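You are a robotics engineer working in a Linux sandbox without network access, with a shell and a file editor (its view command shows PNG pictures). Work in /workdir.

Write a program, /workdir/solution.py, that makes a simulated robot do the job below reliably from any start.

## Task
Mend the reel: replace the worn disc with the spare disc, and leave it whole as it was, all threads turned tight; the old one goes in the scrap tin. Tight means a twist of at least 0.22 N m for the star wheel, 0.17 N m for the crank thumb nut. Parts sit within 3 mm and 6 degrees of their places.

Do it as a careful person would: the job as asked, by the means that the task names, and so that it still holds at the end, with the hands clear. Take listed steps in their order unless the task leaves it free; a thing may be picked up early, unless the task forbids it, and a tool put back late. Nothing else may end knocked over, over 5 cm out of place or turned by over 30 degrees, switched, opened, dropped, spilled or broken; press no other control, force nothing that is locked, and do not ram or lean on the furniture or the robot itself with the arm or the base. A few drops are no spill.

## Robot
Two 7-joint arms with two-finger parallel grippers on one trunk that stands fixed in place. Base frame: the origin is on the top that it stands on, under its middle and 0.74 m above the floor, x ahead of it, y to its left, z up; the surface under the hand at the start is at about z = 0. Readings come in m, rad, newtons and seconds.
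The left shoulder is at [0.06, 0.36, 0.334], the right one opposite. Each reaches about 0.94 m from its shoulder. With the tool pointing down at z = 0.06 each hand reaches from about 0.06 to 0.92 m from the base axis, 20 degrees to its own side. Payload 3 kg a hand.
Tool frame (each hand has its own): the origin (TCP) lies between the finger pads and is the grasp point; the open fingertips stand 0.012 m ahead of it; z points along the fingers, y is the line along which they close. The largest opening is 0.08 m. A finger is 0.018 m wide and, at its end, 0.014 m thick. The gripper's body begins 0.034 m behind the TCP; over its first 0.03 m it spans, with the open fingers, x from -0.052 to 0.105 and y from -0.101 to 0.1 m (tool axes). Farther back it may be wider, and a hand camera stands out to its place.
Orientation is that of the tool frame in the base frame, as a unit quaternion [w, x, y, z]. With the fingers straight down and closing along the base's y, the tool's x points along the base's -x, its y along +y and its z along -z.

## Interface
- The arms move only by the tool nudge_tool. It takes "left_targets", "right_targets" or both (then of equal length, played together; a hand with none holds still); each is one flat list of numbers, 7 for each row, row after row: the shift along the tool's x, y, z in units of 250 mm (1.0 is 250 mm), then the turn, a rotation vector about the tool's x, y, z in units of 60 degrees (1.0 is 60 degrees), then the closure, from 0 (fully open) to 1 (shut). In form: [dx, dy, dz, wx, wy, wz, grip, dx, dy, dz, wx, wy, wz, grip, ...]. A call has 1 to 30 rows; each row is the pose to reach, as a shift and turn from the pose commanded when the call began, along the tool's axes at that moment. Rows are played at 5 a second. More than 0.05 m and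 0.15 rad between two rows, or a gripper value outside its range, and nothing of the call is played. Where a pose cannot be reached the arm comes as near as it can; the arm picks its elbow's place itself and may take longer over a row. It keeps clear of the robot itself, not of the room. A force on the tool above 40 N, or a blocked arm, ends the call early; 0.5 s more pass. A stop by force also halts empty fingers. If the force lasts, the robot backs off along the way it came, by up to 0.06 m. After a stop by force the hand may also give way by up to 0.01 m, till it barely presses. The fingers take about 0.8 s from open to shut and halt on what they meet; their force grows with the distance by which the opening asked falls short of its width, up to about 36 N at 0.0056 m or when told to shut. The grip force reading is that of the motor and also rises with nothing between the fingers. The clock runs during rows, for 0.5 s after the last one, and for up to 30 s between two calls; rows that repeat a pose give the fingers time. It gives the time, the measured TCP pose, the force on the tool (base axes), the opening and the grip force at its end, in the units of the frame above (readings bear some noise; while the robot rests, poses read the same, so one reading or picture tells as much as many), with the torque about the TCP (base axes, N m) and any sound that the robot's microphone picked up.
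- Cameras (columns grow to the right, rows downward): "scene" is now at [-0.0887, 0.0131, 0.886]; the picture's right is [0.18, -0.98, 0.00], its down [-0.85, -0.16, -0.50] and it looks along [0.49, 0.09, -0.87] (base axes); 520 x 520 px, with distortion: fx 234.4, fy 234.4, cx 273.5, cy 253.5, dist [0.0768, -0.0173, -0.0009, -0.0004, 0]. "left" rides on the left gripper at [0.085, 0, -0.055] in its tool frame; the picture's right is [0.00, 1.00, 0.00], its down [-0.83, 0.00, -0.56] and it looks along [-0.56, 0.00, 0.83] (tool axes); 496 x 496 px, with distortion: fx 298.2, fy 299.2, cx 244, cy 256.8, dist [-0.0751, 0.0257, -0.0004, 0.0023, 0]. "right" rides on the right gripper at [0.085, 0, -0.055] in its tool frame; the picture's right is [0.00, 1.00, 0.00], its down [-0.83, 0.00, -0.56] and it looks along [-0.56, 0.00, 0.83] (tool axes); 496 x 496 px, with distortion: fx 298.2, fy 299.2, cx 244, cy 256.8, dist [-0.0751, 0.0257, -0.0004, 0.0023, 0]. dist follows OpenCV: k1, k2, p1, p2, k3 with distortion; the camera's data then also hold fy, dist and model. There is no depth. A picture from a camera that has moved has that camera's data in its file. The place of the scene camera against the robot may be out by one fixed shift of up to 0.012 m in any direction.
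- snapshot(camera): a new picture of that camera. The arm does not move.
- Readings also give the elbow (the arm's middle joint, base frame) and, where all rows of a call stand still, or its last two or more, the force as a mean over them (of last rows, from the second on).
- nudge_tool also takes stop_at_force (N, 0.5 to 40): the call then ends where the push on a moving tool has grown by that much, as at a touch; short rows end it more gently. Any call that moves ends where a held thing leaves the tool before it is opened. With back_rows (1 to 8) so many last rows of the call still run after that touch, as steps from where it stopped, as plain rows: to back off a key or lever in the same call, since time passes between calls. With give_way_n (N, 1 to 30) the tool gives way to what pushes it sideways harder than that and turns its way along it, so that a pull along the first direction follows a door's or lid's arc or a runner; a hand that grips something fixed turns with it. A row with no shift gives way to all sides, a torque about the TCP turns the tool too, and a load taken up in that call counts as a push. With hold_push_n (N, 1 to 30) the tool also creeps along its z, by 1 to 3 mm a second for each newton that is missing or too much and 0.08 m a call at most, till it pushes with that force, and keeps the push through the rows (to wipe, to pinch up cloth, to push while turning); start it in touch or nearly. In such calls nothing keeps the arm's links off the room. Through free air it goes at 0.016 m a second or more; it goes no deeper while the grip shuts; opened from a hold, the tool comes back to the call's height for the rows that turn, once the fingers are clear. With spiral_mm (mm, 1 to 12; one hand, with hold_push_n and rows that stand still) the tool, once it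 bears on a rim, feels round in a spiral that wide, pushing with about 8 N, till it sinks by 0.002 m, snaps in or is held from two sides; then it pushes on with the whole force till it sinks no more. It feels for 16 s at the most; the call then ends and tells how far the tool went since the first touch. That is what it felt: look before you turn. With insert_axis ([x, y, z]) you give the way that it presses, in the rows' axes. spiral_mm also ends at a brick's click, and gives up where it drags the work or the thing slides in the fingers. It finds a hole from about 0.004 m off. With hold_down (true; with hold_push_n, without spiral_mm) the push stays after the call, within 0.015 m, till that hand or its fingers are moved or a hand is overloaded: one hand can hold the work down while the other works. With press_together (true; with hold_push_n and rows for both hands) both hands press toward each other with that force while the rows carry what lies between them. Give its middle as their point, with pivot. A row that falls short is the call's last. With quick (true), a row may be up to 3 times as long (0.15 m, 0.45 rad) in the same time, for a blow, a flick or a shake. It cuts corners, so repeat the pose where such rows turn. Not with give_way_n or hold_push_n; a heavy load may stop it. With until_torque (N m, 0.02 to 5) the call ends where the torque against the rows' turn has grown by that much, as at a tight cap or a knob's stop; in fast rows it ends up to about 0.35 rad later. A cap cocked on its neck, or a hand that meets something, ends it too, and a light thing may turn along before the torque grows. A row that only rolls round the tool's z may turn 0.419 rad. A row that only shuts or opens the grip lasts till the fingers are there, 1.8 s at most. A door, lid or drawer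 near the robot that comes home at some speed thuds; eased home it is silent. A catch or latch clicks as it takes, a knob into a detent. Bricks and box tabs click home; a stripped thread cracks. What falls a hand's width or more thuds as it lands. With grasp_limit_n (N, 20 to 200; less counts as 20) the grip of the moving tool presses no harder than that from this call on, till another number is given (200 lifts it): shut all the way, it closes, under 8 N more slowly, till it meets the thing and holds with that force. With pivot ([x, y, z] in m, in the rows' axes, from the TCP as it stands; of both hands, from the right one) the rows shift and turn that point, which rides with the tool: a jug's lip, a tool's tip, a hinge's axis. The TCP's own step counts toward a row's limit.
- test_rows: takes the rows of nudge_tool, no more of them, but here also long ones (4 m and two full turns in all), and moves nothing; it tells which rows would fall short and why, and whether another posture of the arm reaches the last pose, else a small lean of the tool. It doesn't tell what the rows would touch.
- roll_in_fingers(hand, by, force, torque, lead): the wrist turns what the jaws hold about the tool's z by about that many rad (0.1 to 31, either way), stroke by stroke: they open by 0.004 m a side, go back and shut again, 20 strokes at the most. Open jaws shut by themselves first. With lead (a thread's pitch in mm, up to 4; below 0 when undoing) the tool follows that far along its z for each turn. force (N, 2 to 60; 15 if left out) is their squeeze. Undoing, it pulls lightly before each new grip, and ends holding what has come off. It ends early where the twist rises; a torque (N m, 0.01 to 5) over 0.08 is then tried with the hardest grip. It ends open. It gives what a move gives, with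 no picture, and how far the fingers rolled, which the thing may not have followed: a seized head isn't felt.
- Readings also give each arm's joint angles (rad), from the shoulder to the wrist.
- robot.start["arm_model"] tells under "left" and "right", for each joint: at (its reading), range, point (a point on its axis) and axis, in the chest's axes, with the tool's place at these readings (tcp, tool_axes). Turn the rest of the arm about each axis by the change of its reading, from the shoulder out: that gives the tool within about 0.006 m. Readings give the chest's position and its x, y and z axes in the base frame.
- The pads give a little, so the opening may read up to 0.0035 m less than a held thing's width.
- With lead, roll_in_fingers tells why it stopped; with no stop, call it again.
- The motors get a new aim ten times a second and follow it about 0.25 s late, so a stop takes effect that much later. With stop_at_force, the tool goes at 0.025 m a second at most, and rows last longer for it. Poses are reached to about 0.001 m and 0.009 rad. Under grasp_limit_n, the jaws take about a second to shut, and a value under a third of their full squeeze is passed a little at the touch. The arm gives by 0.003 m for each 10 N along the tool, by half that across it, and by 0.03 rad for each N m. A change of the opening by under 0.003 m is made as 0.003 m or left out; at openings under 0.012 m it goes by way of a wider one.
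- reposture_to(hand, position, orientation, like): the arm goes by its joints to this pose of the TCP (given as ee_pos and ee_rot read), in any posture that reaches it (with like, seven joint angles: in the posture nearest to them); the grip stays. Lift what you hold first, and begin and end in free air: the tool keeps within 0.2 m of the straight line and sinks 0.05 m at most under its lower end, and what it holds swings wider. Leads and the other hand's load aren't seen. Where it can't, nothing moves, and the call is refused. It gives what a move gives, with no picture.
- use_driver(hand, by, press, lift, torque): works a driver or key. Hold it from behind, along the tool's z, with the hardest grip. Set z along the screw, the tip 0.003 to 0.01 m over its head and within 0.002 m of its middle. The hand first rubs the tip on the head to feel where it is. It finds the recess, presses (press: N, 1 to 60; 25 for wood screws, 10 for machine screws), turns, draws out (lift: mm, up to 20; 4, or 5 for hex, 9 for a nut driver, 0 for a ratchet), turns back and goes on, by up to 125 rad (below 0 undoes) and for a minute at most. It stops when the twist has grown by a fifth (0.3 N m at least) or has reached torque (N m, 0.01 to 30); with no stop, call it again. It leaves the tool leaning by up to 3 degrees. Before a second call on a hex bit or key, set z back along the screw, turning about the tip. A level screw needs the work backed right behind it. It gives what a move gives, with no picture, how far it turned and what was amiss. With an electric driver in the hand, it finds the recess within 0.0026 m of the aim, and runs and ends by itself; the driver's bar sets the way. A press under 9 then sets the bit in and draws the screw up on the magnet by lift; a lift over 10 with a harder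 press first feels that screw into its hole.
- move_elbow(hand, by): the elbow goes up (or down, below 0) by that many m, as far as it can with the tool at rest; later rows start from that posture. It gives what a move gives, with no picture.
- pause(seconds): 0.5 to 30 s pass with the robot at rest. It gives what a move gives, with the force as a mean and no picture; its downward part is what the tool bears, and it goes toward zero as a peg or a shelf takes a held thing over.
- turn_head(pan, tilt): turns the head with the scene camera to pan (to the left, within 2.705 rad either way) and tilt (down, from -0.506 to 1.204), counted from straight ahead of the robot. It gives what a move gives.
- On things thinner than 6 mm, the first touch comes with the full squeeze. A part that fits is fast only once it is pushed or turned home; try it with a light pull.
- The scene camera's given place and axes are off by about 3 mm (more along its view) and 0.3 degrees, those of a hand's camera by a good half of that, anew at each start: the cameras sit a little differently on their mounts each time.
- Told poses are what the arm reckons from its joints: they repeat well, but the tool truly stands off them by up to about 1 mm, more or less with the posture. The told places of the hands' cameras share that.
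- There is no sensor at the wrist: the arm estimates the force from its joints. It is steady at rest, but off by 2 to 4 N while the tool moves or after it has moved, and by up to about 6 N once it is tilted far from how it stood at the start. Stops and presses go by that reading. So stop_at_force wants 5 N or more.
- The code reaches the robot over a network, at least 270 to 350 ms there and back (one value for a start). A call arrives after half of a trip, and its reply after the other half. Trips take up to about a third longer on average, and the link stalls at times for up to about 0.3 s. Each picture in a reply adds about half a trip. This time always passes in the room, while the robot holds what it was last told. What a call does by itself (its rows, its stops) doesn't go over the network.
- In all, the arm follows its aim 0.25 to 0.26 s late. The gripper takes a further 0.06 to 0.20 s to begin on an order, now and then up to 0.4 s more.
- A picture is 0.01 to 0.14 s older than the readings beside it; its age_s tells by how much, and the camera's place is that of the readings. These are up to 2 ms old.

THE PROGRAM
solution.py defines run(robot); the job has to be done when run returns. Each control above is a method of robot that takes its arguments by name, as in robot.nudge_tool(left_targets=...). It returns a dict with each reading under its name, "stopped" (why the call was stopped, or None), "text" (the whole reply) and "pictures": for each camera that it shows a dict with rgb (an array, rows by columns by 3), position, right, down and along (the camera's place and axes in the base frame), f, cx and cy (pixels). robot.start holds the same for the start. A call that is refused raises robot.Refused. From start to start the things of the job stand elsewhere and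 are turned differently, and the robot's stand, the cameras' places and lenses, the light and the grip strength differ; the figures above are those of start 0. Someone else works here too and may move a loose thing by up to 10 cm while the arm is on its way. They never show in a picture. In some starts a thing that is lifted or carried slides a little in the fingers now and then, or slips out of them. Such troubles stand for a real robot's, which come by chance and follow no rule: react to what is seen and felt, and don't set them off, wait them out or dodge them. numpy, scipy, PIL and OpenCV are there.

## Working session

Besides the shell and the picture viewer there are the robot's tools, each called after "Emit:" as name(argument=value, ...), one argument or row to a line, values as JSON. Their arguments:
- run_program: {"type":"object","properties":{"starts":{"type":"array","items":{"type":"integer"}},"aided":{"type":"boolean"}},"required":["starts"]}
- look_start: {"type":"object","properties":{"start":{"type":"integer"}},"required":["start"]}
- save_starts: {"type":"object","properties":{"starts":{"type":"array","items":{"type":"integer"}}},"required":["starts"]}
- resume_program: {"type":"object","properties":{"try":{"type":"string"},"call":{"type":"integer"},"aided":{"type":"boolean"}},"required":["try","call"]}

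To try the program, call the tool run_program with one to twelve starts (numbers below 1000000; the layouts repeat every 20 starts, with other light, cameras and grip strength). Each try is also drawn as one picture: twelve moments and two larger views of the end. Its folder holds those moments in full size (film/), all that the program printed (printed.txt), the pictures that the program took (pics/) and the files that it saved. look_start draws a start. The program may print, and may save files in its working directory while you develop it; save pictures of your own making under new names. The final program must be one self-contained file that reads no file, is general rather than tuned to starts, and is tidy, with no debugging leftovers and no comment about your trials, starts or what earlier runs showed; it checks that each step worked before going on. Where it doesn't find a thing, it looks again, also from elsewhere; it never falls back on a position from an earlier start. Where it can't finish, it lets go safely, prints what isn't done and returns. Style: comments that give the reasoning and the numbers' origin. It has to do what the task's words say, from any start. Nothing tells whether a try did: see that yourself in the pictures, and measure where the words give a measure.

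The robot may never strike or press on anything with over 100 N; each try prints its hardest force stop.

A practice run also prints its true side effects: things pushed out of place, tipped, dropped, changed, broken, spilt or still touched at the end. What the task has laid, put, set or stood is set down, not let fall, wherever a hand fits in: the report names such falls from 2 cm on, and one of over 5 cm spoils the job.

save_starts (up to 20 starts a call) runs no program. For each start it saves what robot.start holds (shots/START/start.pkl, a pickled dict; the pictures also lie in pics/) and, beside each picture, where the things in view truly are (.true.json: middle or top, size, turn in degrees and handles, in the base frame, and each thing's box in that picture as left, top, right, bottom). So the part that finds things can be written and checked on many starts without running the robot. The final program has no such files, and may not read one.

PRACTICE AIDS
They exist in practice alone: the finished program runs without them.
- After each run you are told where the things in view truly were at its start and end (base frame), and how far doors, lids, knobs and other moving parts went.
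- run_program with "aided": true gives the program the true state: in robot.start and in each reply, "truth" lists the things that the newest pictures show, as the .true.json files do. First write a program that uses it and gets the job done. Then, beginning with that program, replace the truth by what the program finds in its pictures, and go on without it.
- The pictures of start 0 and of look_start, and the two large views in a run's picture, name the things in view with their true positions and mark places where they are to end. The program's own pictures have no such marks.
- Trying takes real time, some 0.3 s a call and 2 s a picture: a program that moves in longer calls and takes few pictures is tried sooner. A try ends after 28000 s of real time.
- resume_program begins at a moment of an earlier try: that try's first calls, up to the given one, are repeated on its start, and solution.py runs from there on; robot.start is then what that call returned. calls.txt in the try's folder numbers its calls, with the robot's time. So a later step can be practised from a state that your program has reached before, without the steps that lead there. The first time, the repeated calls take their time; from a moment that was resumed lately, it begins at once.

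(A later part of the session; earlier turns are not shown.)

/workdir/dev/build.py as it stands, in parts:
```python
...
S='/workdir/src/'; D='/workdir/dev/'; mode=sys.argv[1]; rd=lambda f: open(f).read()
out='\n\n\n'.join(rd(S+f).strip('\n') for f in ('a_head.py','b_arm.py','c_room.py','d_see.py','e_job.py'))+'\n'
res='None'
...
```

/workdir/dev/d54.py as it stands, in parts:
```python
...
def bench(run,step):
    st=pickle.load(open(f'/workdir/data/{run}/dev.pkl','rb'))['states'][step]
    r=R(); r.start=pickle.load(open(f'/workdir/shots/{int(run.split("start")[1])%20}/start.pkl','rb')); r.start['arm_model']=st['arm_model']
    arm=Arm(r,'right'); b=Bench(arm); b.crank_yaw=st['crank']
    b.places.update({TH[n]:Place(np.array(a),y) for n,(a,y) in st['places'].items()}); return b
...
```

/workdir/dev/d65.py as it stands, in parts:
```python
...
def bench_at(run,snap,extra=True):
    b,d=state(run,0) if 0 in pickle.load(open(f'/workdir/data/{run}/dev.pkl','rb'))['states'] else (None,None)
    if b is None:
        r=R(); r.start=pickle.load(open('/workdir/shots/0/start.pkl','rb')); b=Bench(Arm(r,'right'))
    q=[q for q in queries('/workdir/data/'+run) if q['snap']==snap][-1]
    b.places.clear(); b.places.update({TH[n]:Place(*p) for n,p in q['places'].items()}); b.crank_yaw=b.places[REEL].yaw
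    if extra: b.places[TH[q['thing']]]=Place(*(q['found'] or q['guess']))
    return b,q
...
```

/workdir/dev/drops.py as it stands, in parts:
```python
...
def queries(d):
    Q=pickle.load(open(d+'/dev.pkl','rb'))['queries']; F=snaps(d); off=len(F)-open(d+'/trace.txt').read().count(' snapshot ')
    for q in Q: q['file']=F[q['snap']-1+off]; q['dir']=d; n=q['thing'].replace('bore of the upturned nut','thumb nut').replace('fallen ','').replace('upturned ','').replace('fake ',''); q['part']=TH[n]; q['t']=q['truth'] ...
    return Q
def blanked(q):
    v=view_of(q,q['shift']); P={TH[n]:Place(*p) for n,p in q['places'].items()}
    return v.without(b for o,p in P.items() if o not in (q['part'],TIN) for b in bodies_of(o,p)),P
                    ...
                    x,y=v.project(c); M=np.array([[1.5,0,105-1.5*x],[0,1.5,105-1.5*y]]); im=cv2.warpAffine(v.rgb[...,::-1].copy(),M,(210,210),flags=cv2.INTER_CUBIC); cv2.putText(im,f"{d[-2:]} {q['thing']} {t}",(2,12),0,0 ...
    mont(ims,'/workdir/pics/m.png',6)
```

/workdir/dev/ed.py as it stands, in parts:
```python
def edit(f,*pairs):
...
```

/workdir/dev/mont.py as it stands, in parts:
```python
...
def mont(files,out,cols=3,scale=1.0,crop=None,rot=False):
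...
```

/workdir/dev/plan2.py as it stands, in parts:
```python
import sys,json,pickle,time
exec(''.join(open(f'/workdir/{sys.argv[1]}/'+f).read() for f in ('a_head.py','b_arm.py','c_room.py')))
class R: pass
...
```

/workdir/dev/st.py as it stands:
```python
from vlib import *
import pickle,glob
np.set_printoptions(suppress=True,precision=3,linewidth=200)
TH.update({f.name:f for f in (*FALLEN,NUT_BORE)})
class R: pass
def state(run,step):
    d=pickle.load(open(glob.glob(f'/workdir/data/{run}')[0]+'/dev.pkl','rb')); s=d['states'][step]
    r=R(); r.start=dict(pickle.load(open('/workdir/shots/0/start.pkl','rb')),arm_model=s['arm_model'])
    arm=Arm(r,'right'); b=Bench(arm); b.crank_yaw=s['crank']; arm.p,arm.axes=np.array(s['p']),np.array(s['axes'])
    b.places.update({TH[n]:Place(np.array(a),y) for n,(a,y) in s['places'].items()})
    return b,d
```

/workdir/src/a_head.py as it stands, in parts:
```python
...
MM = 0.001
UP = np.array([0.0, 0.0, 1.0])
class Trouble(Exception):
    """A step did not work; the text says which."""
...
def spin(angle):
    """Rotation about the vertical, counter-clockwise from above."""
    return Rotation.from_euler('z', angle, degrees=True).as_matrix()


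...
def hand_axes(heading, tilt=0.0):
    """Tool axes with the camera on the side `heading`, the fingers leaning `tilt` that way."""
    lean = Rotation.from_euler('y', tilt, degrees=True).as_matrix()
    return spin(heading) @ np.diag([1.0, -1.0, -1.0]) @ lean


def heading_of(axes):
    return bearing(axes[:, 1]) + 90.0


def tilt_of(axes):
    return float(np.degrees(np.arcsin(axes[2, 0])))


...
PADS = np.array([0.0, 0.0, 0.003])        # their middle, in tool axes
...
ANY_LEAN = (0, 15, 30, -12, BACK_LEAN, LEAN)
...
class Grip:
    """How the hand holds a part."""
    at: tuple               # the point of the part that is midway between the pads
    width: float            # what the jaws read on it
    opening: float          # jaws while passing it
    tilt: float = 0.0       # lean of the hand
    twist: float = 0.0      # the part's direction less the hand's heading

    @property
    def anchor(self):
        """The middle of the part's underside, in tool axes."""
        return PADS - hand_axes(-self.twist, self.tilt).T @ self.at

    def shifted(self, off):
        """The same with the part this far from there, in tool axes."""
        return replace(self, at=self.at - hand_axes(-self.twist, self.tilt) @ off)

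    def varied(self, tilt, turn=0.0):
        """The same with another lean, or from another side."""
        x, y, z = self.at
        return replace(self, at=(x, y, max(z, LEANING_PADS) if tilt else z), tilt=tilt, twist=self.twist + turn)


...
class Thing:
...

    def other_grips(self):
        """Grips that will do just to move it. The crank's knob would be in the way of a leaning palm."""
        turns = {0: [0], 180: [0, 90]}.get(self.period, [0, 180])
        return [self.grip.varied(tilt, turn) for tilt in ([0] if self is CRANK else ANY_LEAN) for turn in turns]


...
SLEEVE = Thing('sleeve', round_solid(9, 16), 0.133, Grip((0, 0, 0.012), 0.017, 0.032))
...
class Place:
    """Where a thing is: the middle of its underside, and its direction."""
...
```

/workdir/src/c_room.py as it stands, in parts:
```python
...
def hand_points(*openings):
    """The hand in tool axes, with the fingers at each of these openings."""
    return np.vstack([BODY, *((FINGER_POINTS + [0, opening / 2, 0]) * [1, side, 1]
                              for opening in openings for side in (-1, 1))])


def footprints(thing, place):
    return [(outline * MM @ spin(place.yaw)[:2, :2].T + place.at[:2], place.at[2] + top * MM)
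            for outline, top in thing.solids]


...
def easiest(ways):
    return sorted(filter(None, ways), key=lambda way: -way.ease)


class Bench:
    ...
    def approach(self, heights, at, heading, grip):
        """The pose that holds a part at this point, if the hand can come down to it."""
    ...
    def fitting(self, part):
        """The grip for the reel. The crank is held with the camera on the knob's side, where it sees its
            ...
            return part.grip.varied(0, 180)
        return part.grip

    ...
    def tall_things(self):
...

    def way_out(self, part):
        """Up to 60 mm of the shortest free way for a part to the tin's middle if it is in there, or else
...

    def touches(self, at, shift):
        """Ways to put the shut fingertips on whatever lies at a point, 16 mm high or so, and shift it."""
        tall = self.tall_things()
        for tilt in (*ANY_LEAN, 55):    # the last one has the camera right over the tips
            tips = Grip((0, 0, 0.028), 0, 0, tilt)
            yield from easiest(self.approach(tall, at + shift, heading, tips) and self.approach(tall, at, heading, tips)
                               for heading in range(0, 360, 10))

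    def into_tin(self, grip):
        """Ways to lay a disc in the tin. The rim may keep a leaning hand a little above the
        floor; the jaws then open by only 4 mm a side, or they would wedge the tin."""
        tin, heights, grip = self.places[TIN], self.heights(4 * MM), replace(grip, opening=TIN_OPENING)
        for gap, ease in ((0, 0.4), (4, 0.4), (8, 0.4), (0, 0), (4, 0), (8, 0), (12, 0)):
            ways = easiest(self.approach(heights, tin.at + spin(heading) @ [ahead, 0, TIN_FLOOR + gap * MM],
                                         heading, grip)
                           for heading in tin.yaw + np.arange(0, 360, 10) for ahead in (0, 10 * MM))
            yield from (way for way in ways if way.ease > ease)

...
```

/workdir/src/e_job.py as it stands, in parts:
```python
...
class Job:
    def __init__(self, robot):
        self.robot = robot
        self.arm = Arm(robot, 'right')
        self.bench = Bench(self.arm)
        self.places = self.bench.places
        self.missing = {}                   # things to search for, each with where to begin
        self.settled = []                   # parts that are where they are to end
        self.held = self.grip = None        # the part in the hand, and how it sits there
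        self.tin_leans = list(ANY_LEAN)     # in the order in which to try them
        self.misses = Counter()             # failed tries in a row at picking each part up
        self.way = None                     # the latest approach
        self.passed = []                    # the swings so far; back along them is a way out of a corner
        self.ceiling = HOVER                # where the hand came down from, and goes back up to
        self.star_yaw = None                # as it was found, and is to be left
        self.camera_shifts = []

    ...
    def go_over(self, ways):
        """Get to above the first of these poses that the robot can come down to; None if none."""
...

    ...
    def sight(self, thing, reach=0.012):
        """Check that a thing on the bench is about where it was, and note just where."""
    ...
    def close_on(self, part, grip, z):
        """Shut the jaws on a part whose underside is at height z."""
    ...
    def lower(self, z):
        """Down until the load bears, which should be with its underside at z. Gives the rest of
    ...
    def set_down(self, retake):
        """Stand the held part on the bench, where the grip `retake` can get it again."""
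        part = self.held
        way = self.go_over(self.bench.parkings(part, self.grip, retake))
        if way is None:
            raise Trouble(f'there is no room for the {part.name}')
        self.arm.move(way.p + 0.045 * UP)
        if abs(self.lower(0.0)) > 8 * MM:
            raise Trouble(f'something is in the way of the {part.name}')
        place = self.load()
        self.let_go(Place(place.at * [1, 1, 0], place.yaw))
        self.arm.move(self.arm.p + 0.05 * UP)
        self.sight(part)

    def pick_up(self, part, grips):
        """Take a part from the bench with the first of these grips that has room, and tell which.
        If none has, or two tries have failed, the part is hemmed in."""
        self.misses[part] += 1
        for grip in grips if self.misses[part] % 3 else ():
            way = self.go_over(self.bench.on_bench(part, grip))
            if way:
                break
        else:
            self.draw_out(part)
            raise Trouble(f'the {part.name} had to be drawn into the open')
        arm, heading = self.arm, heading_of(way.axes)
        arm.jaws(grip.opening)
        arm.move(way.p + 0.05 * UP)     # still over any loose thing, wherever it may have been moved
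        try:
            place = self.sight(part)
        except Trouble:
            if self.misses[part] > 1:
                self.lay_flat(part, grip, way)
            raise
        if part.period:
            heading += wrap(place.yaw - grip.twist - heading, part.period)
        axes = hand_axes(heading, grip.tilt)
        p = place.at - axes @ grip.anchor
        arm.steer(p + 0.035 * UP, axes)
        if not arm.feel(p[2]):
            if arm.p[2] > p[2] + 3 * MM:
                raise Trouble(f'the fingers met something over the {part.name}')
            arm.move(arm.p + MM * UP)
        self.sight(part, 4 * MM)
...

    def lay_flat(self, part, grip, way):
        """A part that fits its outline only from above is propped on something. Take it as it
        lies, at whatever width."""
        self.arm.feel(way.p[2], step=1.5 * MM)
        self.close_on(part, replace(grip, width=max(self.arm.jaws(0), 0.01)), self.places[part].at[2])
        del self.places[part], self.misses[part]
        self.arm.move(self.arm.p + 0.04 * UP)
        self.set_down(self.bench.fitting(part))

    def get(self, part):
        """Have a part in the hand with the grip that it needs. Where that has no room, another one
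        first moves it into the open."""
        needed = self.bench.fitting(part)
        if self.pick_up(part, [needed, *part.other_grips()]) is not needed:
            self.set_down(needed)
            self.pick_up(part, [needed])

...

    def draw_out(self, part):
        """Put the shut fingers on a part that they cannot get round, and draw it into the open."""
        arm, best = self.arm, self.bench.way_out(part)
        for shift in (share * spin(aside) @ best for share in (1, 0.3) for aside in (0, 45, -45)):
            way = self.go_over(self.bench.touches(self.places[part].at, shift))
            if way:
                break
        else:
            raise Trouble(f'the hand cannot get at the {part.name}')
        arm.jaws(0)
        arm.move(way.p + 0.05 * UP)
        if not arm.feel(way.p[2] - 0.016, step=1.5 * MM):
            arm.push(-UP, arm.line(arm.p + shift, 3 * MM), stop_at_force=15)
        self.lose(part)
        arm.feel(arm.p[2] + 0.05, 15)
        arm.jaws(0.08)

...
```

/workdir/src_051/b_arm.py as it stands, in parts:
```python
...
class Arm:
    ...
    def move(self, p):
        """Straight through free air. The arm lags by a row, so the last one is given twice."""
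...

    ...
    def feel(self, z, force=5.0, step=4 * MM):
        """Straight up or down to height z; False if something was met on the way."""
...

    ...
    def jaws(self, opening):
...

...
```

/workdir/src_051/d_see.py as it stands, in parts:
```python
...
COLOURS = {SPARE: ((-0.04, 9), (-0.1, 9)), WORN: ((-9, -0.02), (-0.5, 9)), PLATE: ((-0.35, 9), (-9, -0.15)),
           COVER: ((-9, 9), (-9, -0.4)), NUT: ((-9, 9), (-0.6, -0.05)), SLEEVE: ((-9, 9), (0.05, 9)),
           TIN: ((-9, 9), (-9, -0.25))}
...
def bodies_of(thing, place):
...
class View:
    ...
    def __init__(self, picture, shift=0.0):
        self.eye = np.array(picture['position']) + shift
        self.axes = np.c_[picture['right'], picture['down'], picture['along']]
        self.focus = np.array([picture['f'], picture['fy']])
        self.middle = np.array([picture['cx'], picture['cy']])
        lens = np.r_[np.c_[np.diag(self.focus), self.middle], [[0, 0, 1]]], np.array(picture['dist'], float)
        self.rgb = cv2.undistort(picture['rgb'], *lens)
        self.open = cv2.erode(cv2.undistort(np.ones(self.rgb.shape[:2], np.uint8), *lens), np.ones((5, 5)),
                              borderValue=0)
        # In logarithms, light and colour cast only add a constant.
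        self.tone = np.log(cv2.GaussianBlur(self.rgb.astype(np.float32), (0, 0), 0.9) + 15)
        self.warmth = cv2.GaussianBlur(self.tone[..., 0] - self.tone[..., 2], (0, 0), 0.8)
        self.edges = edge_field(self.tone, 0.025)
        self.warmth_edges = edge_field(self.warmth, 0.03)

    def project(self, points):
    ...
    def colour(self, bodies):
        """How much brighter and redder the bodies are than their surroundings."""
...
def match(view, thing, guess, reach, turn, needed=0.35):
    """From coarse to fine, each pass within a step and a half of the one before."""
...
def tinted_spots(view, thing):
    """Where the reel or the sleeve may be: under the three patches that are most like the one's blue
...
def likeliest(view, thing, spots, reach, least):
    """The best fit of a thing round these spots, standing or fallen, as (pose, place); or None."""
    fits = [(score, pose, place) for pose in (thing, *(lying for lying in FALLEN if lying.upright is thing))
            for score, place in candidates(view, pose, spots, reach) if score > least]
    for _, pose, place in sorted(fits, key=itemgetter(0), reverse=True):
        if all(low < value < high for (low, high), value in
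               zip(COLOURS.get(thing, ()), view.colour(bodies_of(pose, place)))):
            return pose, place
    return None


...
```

View /workdir/runs/055_start200/film.png

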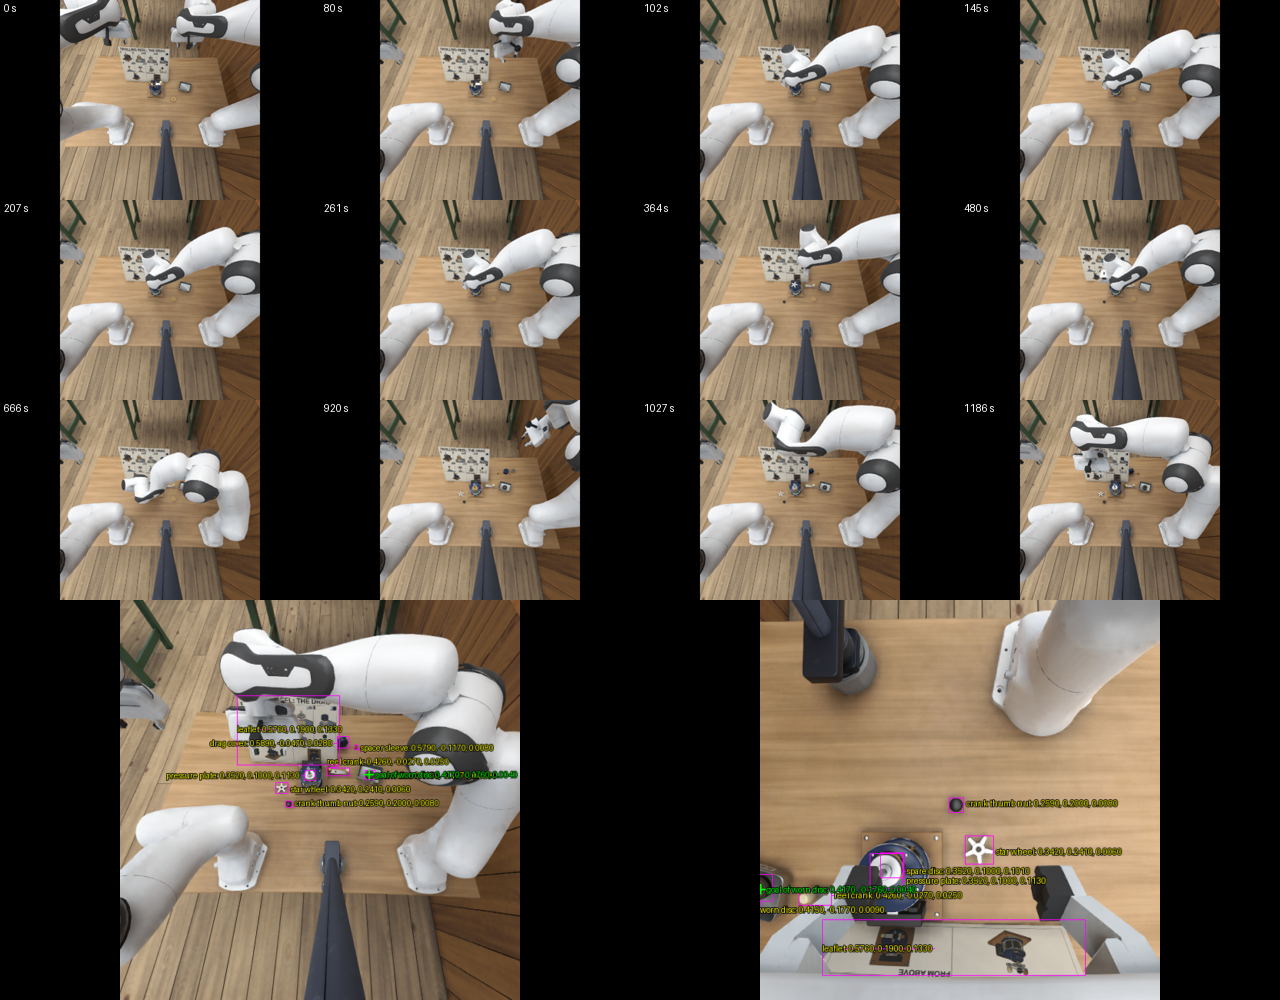

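```bash
cd /workdir/dev; cat > d78.py <<'E'
from drops import *
ims=[]
for q in queries('/workdir/data/055_start217'):
    if q['kind']=='any' and q['part'] is SLEEVE and q['true']:
        v,P=blanked(q); pl=Place(q['true'][0],0)
        if np.linalg.norm((v.eye-pl.at)[:2])>0.2: continue
        s,pl=match(v,SLEEVE,pl,3*MM,0); c=v.colour(bodies_of(SLEEVE,pl)); print(q['snap'],round(s,2),np.round(c,2),(v.eye-pl.at),[np.round(x[:2],2) for x in tinted_spots(v,SLEEVE)])
        x,y=v.project(pl.at); M=np.array([[3,0,110-3*x],[0,3,110-3*y]]); im=cv2.warpAffine(v.rgb[...,::-1].copy(),M,(220,220),flags=cv2.INTER_CUBIC); cv2.putText(im,f"{q['snap']} {c[0]:.2f} {c[1]:.2f}",(2,12),0,0.42,(0,255,255),1); ims.append(im)
mont(ims,'/workdir/pics/m.png',5)
E
python d78.py
```

```text
59 0.73 [0.22 0.14] [0.004 0.006 0.302] [array([ 0.78, -0.31]), array([ 0.89, -0.12]), array([ 0.82, -0.14])]
60 0.38 [-0.28  0.24] [-0.051 -0.015  0.302] [array([ 0.57, -0.22]), array([ 0.74, -0.26]), array([ 0.72, -0.22])]
61 0.81 [ 0.36 -0.01] [-0.001 -0.     0.202] [array([ 0.77, -0.17]), array([ 0.71, -0.22]), array([ 0.52, -0.05])]
62 0.48 [-0.47  0.41] [ 0.188 -0.017  0.302] [array([ 0.58, -0.22]), array([ 0.92, -0.42]), array([ 0.94, -0.16])]
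63 0.82 [ 0.34 -0.01] [-0.     0.     0.202] [array([ 0.53, -0.05]), array([ 0.77, -0.17]), array([ 0.71, -0.22])]
65 0.79 [ 0.34 -0.03] [-0.001 -0.001  0.202] [array([ 0.71, -0.22]), array([ 0.77, -0.17]), array([ 0.52, -0.04])]
74 0.72 [0.23 0.09] [0.004 0.007 0.302] [array([ 0.88, -0.12]), array([ 0.78, -0.31]), array([ 0.82, -0.14])]
75 0.36 [-0.29  0.24] [-0.051 -0.015  0.302] [array([ 0.57, -0.22]), array([ 0.74, -0.26]), array([ 0.73, -0.02])]
76 0.84 [ 0.36 -0.01] [-0.001 -0.001  0.202] [array([ 0.53, -0.05]), array([ 0.71, -0.22]), array([ 0.77, -0.17])]
77 0.48 [-0.5   0.41] [ 0.188 -0.018  0.302] [array([ 0.58, -0.22]), array([ 0.91, -0.42]), array([ 0.94, -0.16])]
78 0.82 [ 0.38 -0.03] [-0.     0.     0.202] [array([ 0.71, -0.22]), array([ 0.53, -0.05]), array([ 0.77, -0.17])]
80 0.81 [ 0.35 -0.02] [-0.002 -0.001  0.202] [array([ 0.71, -0.22]), array([ 0.53, -0.05]), array([ 0.77, -0.17])]
89 0.74 [0.2  0.12] [0.004 0.007 0.302] [array([ 0.82, -0.14]), array([ 0.89, -0.12]), array([ 0.78, -0.31])]
90 0.4 [-0.26  0.23] [-0.051 -0.015  0.303] [array([ 0.57, -0.22]), array([ 0.74, -0.26]), array([ 0.73, -0.02])]
91 0.81 [ 0.37 -0.  ] [-0.001  0.     0.202] [array([ 0.77, -0.17]), array([ 0.53, -0.05]), array([ 0.7 , -0.22])]
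92 0.46 [-0.49  0.41] [ 0.189 -0.017  0.302] [array([ 0.58, -0.22]), array([ 0.91, -0.42]), array([ 0.94, -0.15])]
93 0.82 [0.22 0.2 ] [-0.001  0.002  0.202] [array([ 0.55, -0.05]), array([ 0.52, -0.05]), array([ 0.57, -0.22])]
```

View /workdir/pics/m.png

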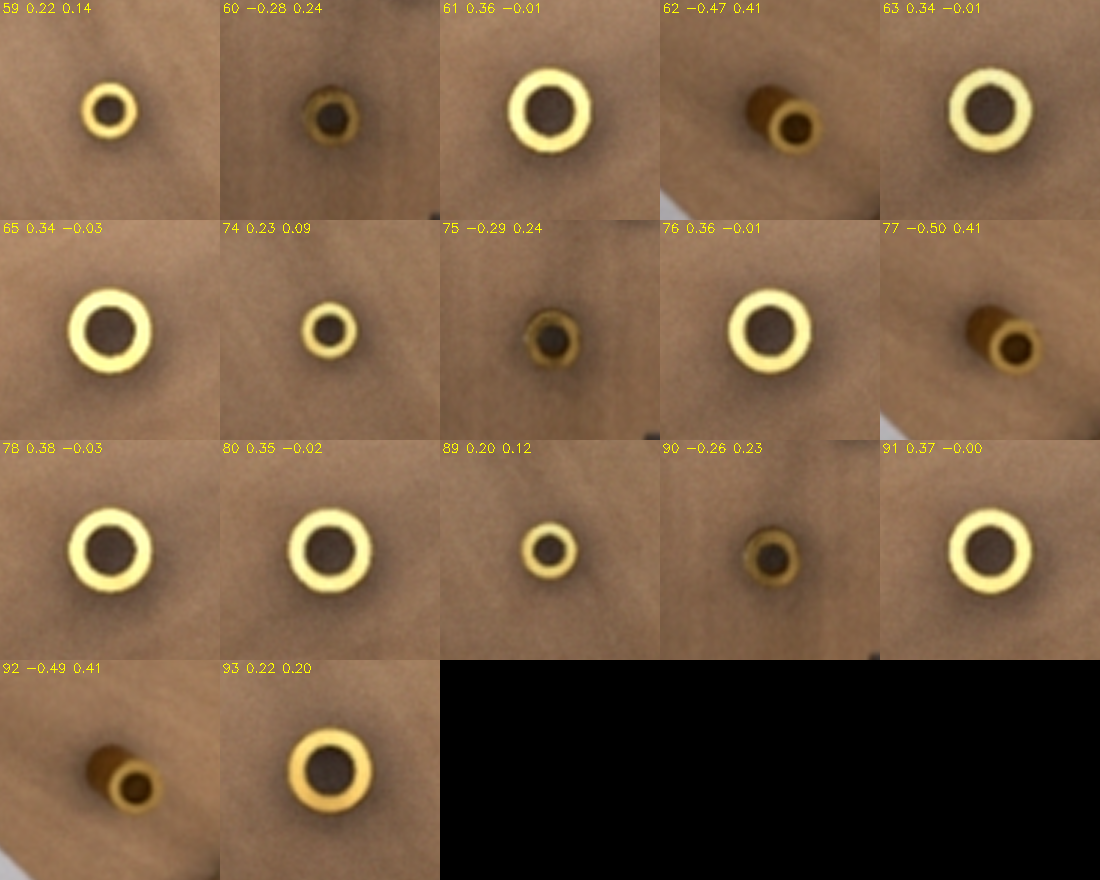

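```bash
cd /workdir/dev; python - <<'E'
import ed
ed.edit('d_see.py',("""        self.warmth = cv2.GaussianBlur(self.tone[..., 0] - self.tone[..., 2], (0, 0), 0.8)
""","""        red, green, blue = cv2.split(self.tone)
        # Where a glare clips the red, it is taken to be as far over the green as that is over the blue.
        red = np.where(self.rgb[..., 0] > 245, np.maximum(red, 2 * green - blue), red)
        self.warmth = cv2.GaussianBlur(red - blue, (0, 0), 0.8)
"""))
E
python d78.py; cat d69.py
```

```text
59 0.73 [0.22 0.23] [0.004 0.006 0.302] [array([ 0.57, -0.22]), array([ 0.78, -0.31]), array([ 0.89, -0.12])]
60 0.38 [-0.28  0.24] [-0.051 -0.015  0.302] [array([ 0.57, -0.22]), array([ 0.74, -0.26]), array([ 0.72, -0.22])]
61 0.81 [0.36 0.11] [-0.001 -0.     0.202] [array([ 0.77, -0.17]), array([ 0.71, -0.22]), array([ 0.52, -0.05])]
62 0.48 [-0.47  0.41] [ 0.188 -0.017  0.302] [array([ 0.58, -0.22]), array([ 0.92, -0.42]), array([ 0.94, -0.16])]
63 0.82 [0.34 0.04] [-0.     0.     0.202] [array([ 0.53, -0.05]), array([ 0.77, -0.17]), array([ 0.71, -0.22])]
65 0.79 [0.34 0.11] [-0.001 -0.001  0.202] [array([ 0.71, -0.22]), array([ 0.77, -0.17]), array([ 0.52, -0.04])]
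74 0.72 [0.23 0.1 ] [0.004 0.007 0.302] [array([ 0.88, -0.12]), array([ 0.78, -0.31]), array([ 0.82, -0.14])]
75 0.36 [-0.29  0.24] [-0.051 -0.015  0.302] [array([ 0.57, -0.22]), array([ 0.74, -0.26]), array([ 0.73, -0.02])]
76 0.84 [0.36 0.09] [-0.001 -0.001  0.202] [array([ 0.53, -0.05]), array([ 0.71, -0.22]), array([ 0.77, -0.17])]
77 0.48 [-0.5   0.41] [ 0.188 -0.018  0.302] [array([ 0.58, -0.22]), array([ 0.91, -0.42]), array([ 0.94, -0.16])]
78 0.82 [0.38 0.1 ] [-0.     0.     0.202] [array([ 0.71, -0.22]), array([ 0.53, -0.05]), array([ 0.77, -0.17])]
80 0.81 [0.35 0.08] [-0.002 -0.001  0.202] [array([ 0.71, -0.22]), array([ 0.53, -0.05]), array([ 0.77, -0.17])]
89 0.74 [0.2  0.12] [0.004 0.007 0.302] [array([ 0.82, -0.14]), array([ 0.89, -0.12]), array([ 0.78, -0.31])]
90 0.4 [-0.26  0.23] [-0.051 -0.015  0.303] [array([ 0.57, -0.22]), array([ 0.74, -0.26]), array([ 0.73, -0.02])]
91 0.81 [0.37 0.1 ] [-0.001  0.     0.202] [array([ 0.77, -0.17]), array([ 0.53, -0.05]), array([ 0.7 , -0.22])]
92 0.46 [-0.49  0.41] [ 0.189 -0.017  0.302] [array([ 0.58, -0.22]), array([ 0.91, -0.42]), array([ 0.94, -0.15])]
93 0.82 [0.22 0.29] [-0.001  0.002  0.202] [array([ 0.57, -0.22]), array([ 0.55, -0.05]), array([ 0.52, -0.05])]
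from d65 import *
import sys,time
from multiprocessing import Pool
cv2.setNumThreads(1)
runs=sorted(glob.glob('/workdir/data/040_*'))
POSES=[NUT,CRANK,STAR,SLEEVE,COVER,PLATE,SPARE,*FALLEN]
def f(k):
    rng=np.random.default_rng(k); b,d=state(os.path.basename(runs[k%12]),int(rng.integers(1,6))); out=[]
    b.places.pop(SPARE)
    for i,pose in enumerate(POSES):
        keep=dict(b.places); b.places.pop(pose.upright or pose,None); bare=b.heights(0)
        while 1:
            at=b.places[REEL].at+spin(rng.uniform(0,360))[:,0]*rng.uniform(0.06,0.28)
            if bare.room(at)>min(pose.radius,0.035) and at[0]>0.08: break
        b.places[pose]=Place(at,rng.uniform(0,360)); t=time.time()
        n=next((j for j,g in enumerate([pose.grip,*pose.other_grips()]) if any(b.on_bench(pose,g))),-1)
        if n<0 and not any(b.touches(at,b.way_out(pose))): n=-2
        out.append((i,n,*at[:2],*b.places[REEL].at[:2],time.time()-t)); b.places.clear(); b.places.update(keep)
    return out
R=np.array(sum(Pool(2).map(f,range(int(sys.argv[1]))),[]))
for i,p in enumerate(POSES): r=R[R[:,0]==i]; print(f'{p.name:26s} direct {np.mean(r[:,1]==0):.2f} other {np.mean(r[:,1]>0):.2f} drag {np.mean(r[:,1]==-1):.2f} none {np.mean(r[:,1]==-2):.2f} t {r[:,-1].max():.1f}')
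print('all',[np.mean(c).round(2) for c in (R[:,1]>=0,R[:,1]==-1,R[:,1]==-2)]); print(R[R[:,1]==-2][:30,2:6].round(2).tolist())
```

```bash
cd /workdir/dev; cp ../src_051/d_see.py ../src/d_see.py; python - <<'E'
import ed
ed.edit('d_see.py',("""    for _, pose, place in sorted(fits, key=itemgetter(0), reverse=True):
        if all(low < value < high for (low, high), value in
               zip(COLOURS.get(thing, ()), view.colour(bodies_of(pose, place)))):
""","""    for score, pose, place in sorted(fits, key=itemgetter(0), reverse=True):
        glaring = pose is SLEEVE and score > 0.65   # which pales its top, but makes the outline certain
        if glaring or all(low < value < high for (low, high), value in
                          zip(COLOURS.get(thing, ()), view.colour(bodies_of(pose, place)))):
"""))
E
python - <<'E'
from drops import *
# where do dropped parts come to rest?
import re
from collections import Counter
C=Counter(); bad=[]
for f in sorted(glob.glob('/workdir/data/0[45]*/printed.txt')):
    for l in open(f):
        if l.startswith(('OK ','BAD')):
            if l.startswith('BAD'): print(f[14:26],l.strip()[:170])
            C[l[:3]]+=1
print(C)
E
```

```text
048_start140 BAD thumb nut c209 s27 [-12. -55. 212.] ([-163.0, -270.0, 8.0], 180) ['annot get at the thumb nut']
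048_start141 BAD thumb nut c175 s40 [ -9.  -2. 213.] ([35.0, -5.0, 180.0], 122) [' nut is nowhere to be seen', ' nut is nowhere to be seen']
048_start143 BAD thumb nut c144 s36 [-86. -79. 149.] ([88.0, -196.0, 8.0], 180) ['stand', 'stand', 'stand', 'stand', 'm for the fallen thumb nut']
048_start146 BAD worn disc c991 s177 [-76.   1. 166.] ([-94.0, 0.0, 11.0], 17) []
048_start148 BAD thumb nut c144 s26 [135.  86. 126.] ([128.0, 82.0, 8.0], 0) [' to be drawn into the open', ' to be drawn into the open', ' to be drawn into the open']
048_start148 BAD worn disc c956 s183 [401. 221. 243.] ([408.0, 181.0, 13.0], 180) ['disc is nowhere to be seen', 'disc is nowhere to be seen']
048_start150 BAD thumb nut c144 s26 [-57. -52. 202.] ([27.0, -57.0, 8.0], 180) [' to be drawn into the open', ' to be drawn into the open', ' to be drawn into the open']
048_start150 BAD crank c343 s57 [176.  36.  58.] ([191.0, 31.0, 39.0], 21) [' to be drawn into the open', ' crank is not where it was', ' to be drawn into the open']
048_start150 BAD cover c699 s110 [ 42.  36. 207.] ([366.0, -205.0, 27.0], 90) ['stand', 'ot get at the fallen cover']
048_start150 BAD pressure plate c740 s135 [ 34.  29. 206.] ([35.0, 28.0, 98.0], 0) ['late is nowhere to be seen', 'late is nowhere to be seen']
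048_start152 BAD thumb nut c146 s26 [  31. -109.  179.] ([17.0, -180.0, 8.0], 180) [' to be drawn into the open', ' to be drawn into the open', ' to be drawn into the open']
048_start152 BAD sleeve c669 s118 [ 92.  59. 156.] ([90.0, 83.0, 8.0], 90) ['stand', ' to be drawn into the open', 'stand', ' to be drawn into the open', 'stand', ' to be drawn into t
048_start156 BAD thumb nut c144 s41 [125. 118. 179.] ([149.0, 218.0, 8.0], 180) ['stand', 'stand', 'stand']
048_start156 BAD crank c349 s59 [210. 220. 110.] ([216.0, 208.0, 34.0], 17) [' crank is not where it was', ' crank is not where it was', ' to be drawn into the open']
048_start156 BAD cover c728 s116 [ 36. -16. 207.] ([145.0, -208.0, 18.0], 180) ['stand', ' get at the upturned cover']
048_start156 BAD pressure plate c758 s131 [ 47. -31. 206.] ([137.0, -142.0, 8.0], 180) ['stand']
049_start162 BAD thumb nut c146 s15 [-56.  -1. 212.] ([-393.0, 86.0, 12.0], 84) ['stand', ' to be drawn into the open', ' cannot get over the bench', ' cannot get over the bench', ' c
049_start176 BAD crank c333 s61 [269. 111.  59.] ([288.0, 116.0, 39.0], 19) [' crank is not where it was', ' crank is not where it was', ' to be drawn into the open', ' crank is not w
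049_start176 BAD star wheel c578 s85 [ 69.  67. 135.] ([104.0, 110.0, 6.0], 180) ['stand', 'at the upturned star wheel']
050_start163 BAD thumb nut c232 s63 [114.  13. 225.] ([111.0, -30.0, 8.0], 180) ['stand', 'stand', 'se is now the measured one', 'stand', 'ay of the fallen thumb nut', 'ay of the fall
050_start163 BAD sleeve c870 s168 [ 17.   5. 205.] ([20.0, 6.0, 132.0], 0) ['eeve is nowhere to be seen', 'eeve is nowhere to be seen']
050_start167 BAD thumb nut c247 s34 [136.  16. 166.] ([108.0, 100.0, 8.0], 0) ['annot get at the thumb nut']
050_start167 BAD star wheel c624 s121 [ 15.   2. 203.] ([195.0, -101.0, 20.0], 41) ['heel is nowhere to be seen', 'heel is nowhere to be seen']
050_start168 BAD crank c305 s45 [ 32.  19. 203.] ([81.0, -35.0, 16.0], 88) ['stand', 'ot get at the fallen crank']
050_start170 BAD crank c387 s60 [ 81.  71. 147.] ([109.0, 99.0, 26.0], 10) ['nd cannot get at the crank']
050_start170 BAD sleeve c734 s119 [ 34.  20. 206.] ([88.0, 59.0, 8.0], 90) ['stand', 't get at the fallen sleeve']
050_start170 BAD cover c941 s184 [ -2.  -1. 208.] ([8.0, -7.0, 154.0], 65) ['over is nowhere to be seen', 'over is nowhere to be seen']
050_start172 BAD thumb nut c146 s14 [  35. -109.  179.] ([-10.0, -93.0, 8.0], 0) ['annot get at the thumb nut']
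050_start172 BAD star wheel c466 s85 [ 12. -16. 204.] ([-0.0, -2.0, 162.0], 0) ['heel is nowhere to be seen', 'heel is nowhere to be seen']
050_start174 BAD sleeve c547 s87 [ 10. -52. 202.] ([6.0, -55.0, 8.0], 0) ['d cannot get at the sleeve']
050_start174 BAD pressure plate c698 s140 [  9. -21. 205.] ([-135.0, -197.0, 21.0], 90) ['late is nowhere to be seen', 'late is nowhere to be seen']
Counter({'OK ': 140, 'BAD': 31})
```

```bash
cd /workdir/dev; python - <<'E'
import ed
ed.edit('c_room.py',
("def footprints(thing, place):",'''def leans_down_to(part):
    """The leans at which the fingertips get below a part's top before the hand meets the bench, each
    with the height of the pads then. Past 55 degrees the camera no longer overhangs them."""
    for tilt in (*ANY_LEAN, 55, 62, 70):
        low = 1.5 * MM - ((hand_points(0) - PADS) @ hand_axes(0, tilt).T)[:, 2].min()
        if low < part.height + 0.01:
            yield tilt, low


def footprints(thing, place):'''),
(("    def touches(self, at, shift):","    def into_tin("),'''    def pinches(self, part, opening):
        """Ways to get the jaws round a part from any side at all."""
        at, heights = self.places[part].at, self.heights(4 * MM)
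        for tilt, low in leans_down_to(part):
            wide = Grip((0, 0, max(low, part.height / 2)), opening, opening, tilt)
            yield from easiest(self.approach(heights, at, heading, wide) for heading in range(0, 360, 10))

    def touches(self, part, shift):
        """Ways to put the shut fingertips on a part, 16 mm up or so, and to shift it."""
        at, tall = self.places[part].at, self.tall_things()
        for tilt, low in leans_down_to(part):
            tips = Grip((0, 0, max(low, 0.028)), 0, 0, tilt)
            yield from easiest(self.approach(tall, at + shift, heading, tips) and self.approach(tall, at, heading, tips)
                               for heading in range(0, 360, 10))

'''))
ed.edit('a_head.py',("    def other_grips(self):",'''    @property
    def height(self):
        return self.solids[0][1] * MM

    def other_grips(self):'''))
ed.edit('e_job.py',
("# failed tries in a row at picking each part up","# failed tries in a row at picking a part up or setting it down"),
("""        if abs(self.lower(0.0)) > 8 * MM:
            raise Trouble(f'something is in the way of the {part.name}')
""","""        # If it bears too high at a second spot as well, that is due to how it hangs in the fingers.
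        if abs(self.lower(0.0)) > 8 * MM and not self.misses[part]:
            self.misses[part] += 1
            raise Trouble(f'something is in the way of the {part.name}')
        del self.misses[part]
"""),
("If none has, or two tries have failed, the part is hemmed in.","If none has, or two tries have failed, the part is hemmed in or propped on something."),
("""            self.draw_out(part)
            raise Trouble(f'the {part.name} had to be drawn into the open')""","""            if not (self.misses[part] % 2 and self.fish_out(part)):     # the two take turns
                self.draw_out(part)
            raise Trouble(f'the {part.name} had to be brought into the open')"""),
("""        try:
            place = self.sight(part)
        except Trouble:
            if self.misses[part] > 1:
                self.lay_flat(part, grip, way)
            raise
""","""        place = self.sight(part)
"""),
(("    def lay_flat(","    def get(self"),""),
("    def draw_out(self, part):",'''    def fish_out(self, part):
        """Take a part as it lies, at whatever width, and put it in the open; False if there is no room to."""
        arm, place = self.arm, self.places[part]
        for opening in (0.04, 0.07):
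            way = self.go_over(self.bench.pinches(part, opening))
            if way:
                break
        else:
            return False
        arm.jaws(opening)
        arm.move(way.p + 0.05 * UP)
        arm.feel(way.p[2], step=1.5 * MM)
        grip = Grip((0, 0, 0), max(arm.jaws(0), 0.01), opening, tilt_of(way.axes), place.yaw - heading_of(way.axes))
        self.close_on(part, grip, place.at[2])
        del self.places[part], self.misses[part]
        arm.feel(arm.p[2] + 0.04, 12)
        self.set_down(self.bench.fitting(part))
        return True

    def draw_out(self, part):'''),
("self.bench.touches(self.places[part].at, shift)","self.bench.touches(part, shift)"),
("if not arm.feel(way.p[2] - 0.016, step=1.5 * MM):","if not arm.feel(2 * MM - (hand_points(0) @ way.axes.T)[:, 2].min(), step=1.5 * MM):"))
E
python lint.py
sed -i 's/if n<0 and not any(b.touches(at,b.way_out(pose))): n=-2/if n<0 and any(w for o in (0.04,0.07) for w in b.pinches(pose,o)): n=99\n        if n<0 and not any(w for k in (1,.3) for a in (0,45,-45) for w in b.touches(pose,k*spin(a)@b.way_out(pose))): n=-2/; s/other {np.mean(r\[:,1\]>0):.2f}/other {np.mean(r[:,1]>0):.2f} (pinch {np.mean(r[:,1]==99):.2f})/' d69.py
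cat > d72.py <<'E'
from d65 import *
from itertools import islice
for run,snap in (('055_start200',58),('050_start167',34),('050_start168',45),('050_start170',60),('050_start170',119),('050_start172',14),('050_start174',87),('049_start176',85)):
    Q=[q for q in queries('/workdir/data/'+run) if q['snap']<=snap and q['kind']=='any' and q['found']]; b,q=bench_at(run,Q[-1]['snap']); part=TH[q['thing']]; at=b.places[part].at; s=b.way_out(part)
    print(run,part.name,at,s); d=lambda ws:[(round(heading_of(w.axes)),round(tilt_of(w.axes)),round(float(w.ease),1),float(w.above[2])) for w in islice(ws,3)]
    print('   pinch',[d(b.pinches(part,o)) for o in (0.04,0.07)]); print('   touch',d(w for k in (1,.3) for a in (0,45,-45) for w in b.touches(part,k*spin(a)@s)))
E
timeout 550 python d72.py
```

```text
055_start200 fallen cover [ 0.592 -0.046  0.   ] [ 0.011 -0.059  0.   ]
   pinch [[], []]
   touch [(90, 62, 0.9, 0.34), (100, 62, 0.9, 0.34), (110, 62, 0.9, 0.34)]
050_start167 upturned thumb nut [ 0.453 -0.007  0.   ] [-0.025 -0.055  0.   ]
   pinch [[], []]
   touch [(70, 30, 0.0, 0.16), (70, 30, 0.0, 0.16), (70, 30, 0.0, 0.16)]
050_start168 fallen crank [0.307 0.084 0.   ] [ 0.01  -0.059  0.   ]
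   pinch [[], []]
   touch []
050_start170 crank [0.448 0.002 0.   ] [ 0.03  -0.052  0.   ]
   pinch [[], []]
   touch [(150, 15, 0.9, 0.34), (150, 15, 0.9, 0.34)]
050_start170 fallen sleeve [0.411 0.013 0.   ] [-0.059 -0.009  0.   ]
   pinch [[], []]
   touch [(-70, -25, 0.7, 0.34), (-80, -25, 0.7, 0.34), (270, -25, 0.6, 0.34)]
050_start172 thumb nut [0.259 0.21  0.   ] [-0.046 -0.039  0.   ]
   pinch [[], []]
   touch []
050_start174 sleeve [ 0.557 -0.053  0.   ] [ 0.012 -0.059  0.   ]
   pinch [[(90, 62, 0.8, 0.34)], [(90, 62, 0.8, 0.34)]]
   touch [(100, 55, 0.9, 0.34), (90, 55, 0.8, 0.34), (100, 62, 0.9, 0.34)]
049_start176 upturned star wheel [0.412 0.045 0.   ] [-0.037 -0.047  0.   ]
   pinch [[], []]
   touch [(260, -25, 0.4, 0.34), (250, -25, 0.3, 0.34), (260, -25, 0.4, 0.34)]
```

```bash
cd /workdir; ls; ls dev | head -150; wc -l src/* solution.py; cat dev/build.py
```

```text
data
dev
pics
runs
shots
solution.py
src
src_031
src_033
src_036
src_037
src_039
src_040
src_046
src_051
start0
tab.py
build.py
cam.py
d45.py
d54.py
d55.py
d56.py
d57.py
d58.py
d59.py
d60.py
d61.py
d62.py
d63.py
d64.py
d65.py
d66.py
d67.py
d68.py
d69.py
d70.py
d71.py
d72.py
d73.py
d74.py
d75.py
d76.py
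d77.py
d78.py
drops.py
ds.py
e1.py
e10.py
e11.py
e12.py
e13.py
e14.py
e15.py
e16.py
e17.py
e18.py
e19.py
e2.py
e20.py
e21.py
e3.py
e4.py
e5.py
e6.py
e7.py
e8.py
e9.py
ed.py
eyes.py
final_046.py
final_051.py
harness.py
held.pkl
keep.sh
lib0.py
lib1.py
lint.py
mkexp.py
mont.py
peek.py
plan2.py
plan_test.py
road_test.py
seq.py
shifts.pkl
slides.py
st.py
stub.py
t1.py
t18.py
t2.py
t3.py
t4.py
t_arm.py
t_over.py
tq.py
tq2.py
tr.sh
v1.py
v10.py
v11.py
v12.py
v13.py
v14.py
v15.py
v16.py
v17.py
v18.py
v2.py
v3.py
v4.py
v5.py
v6.py
v7.py
v8.py
v9.py
vlib.py
ways.pkl
x1.py
x2.py
x3.py
   188 src/a_head.py
   196 src/b_arm.py
   322 src/c_room.py
   337 src/d_see.py
   754 src/e_job.py
  1767 solution.py
  3564 total
"""build.py MODE [run step]: MODE dev | final"""
import sys,pickle,glob,os
S='/workdir/src/'; D='/workdir/dev/'; mode=sys.argv[1]; rd=lambda f: open(f).read()
out='\n\n\n'.join(rd(S+f).strip('\n') for f in ('a_head.py','b_arm.py','c_room.py','d_see.py','e_job.py'))+'\n'
res='None'
if len(sys.argv)>2:
    d=glob.glob(f'/workdir/data/{sys.argv[2]}')[0]; st=pickle.load(open(d+'/dev.pkl','rb'))['states'][int(sys.argv[3])]; st.update(eval(os.environ.get('EXTRA','{}'))); res=repr(st); print(d,'call',st['call'])
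if mode=='dev': out+=f'\nRESUME = {res}\nTOPPLE = {os.environ.get("TOPPLE","").split(",")}\n'+rd(D+'harness.py')
if mode=='dev' and os.environ.get('EXP'): out+=rd(D+os.environ['EXP'])
open('/workdir/solution.py','w').write(out)
```

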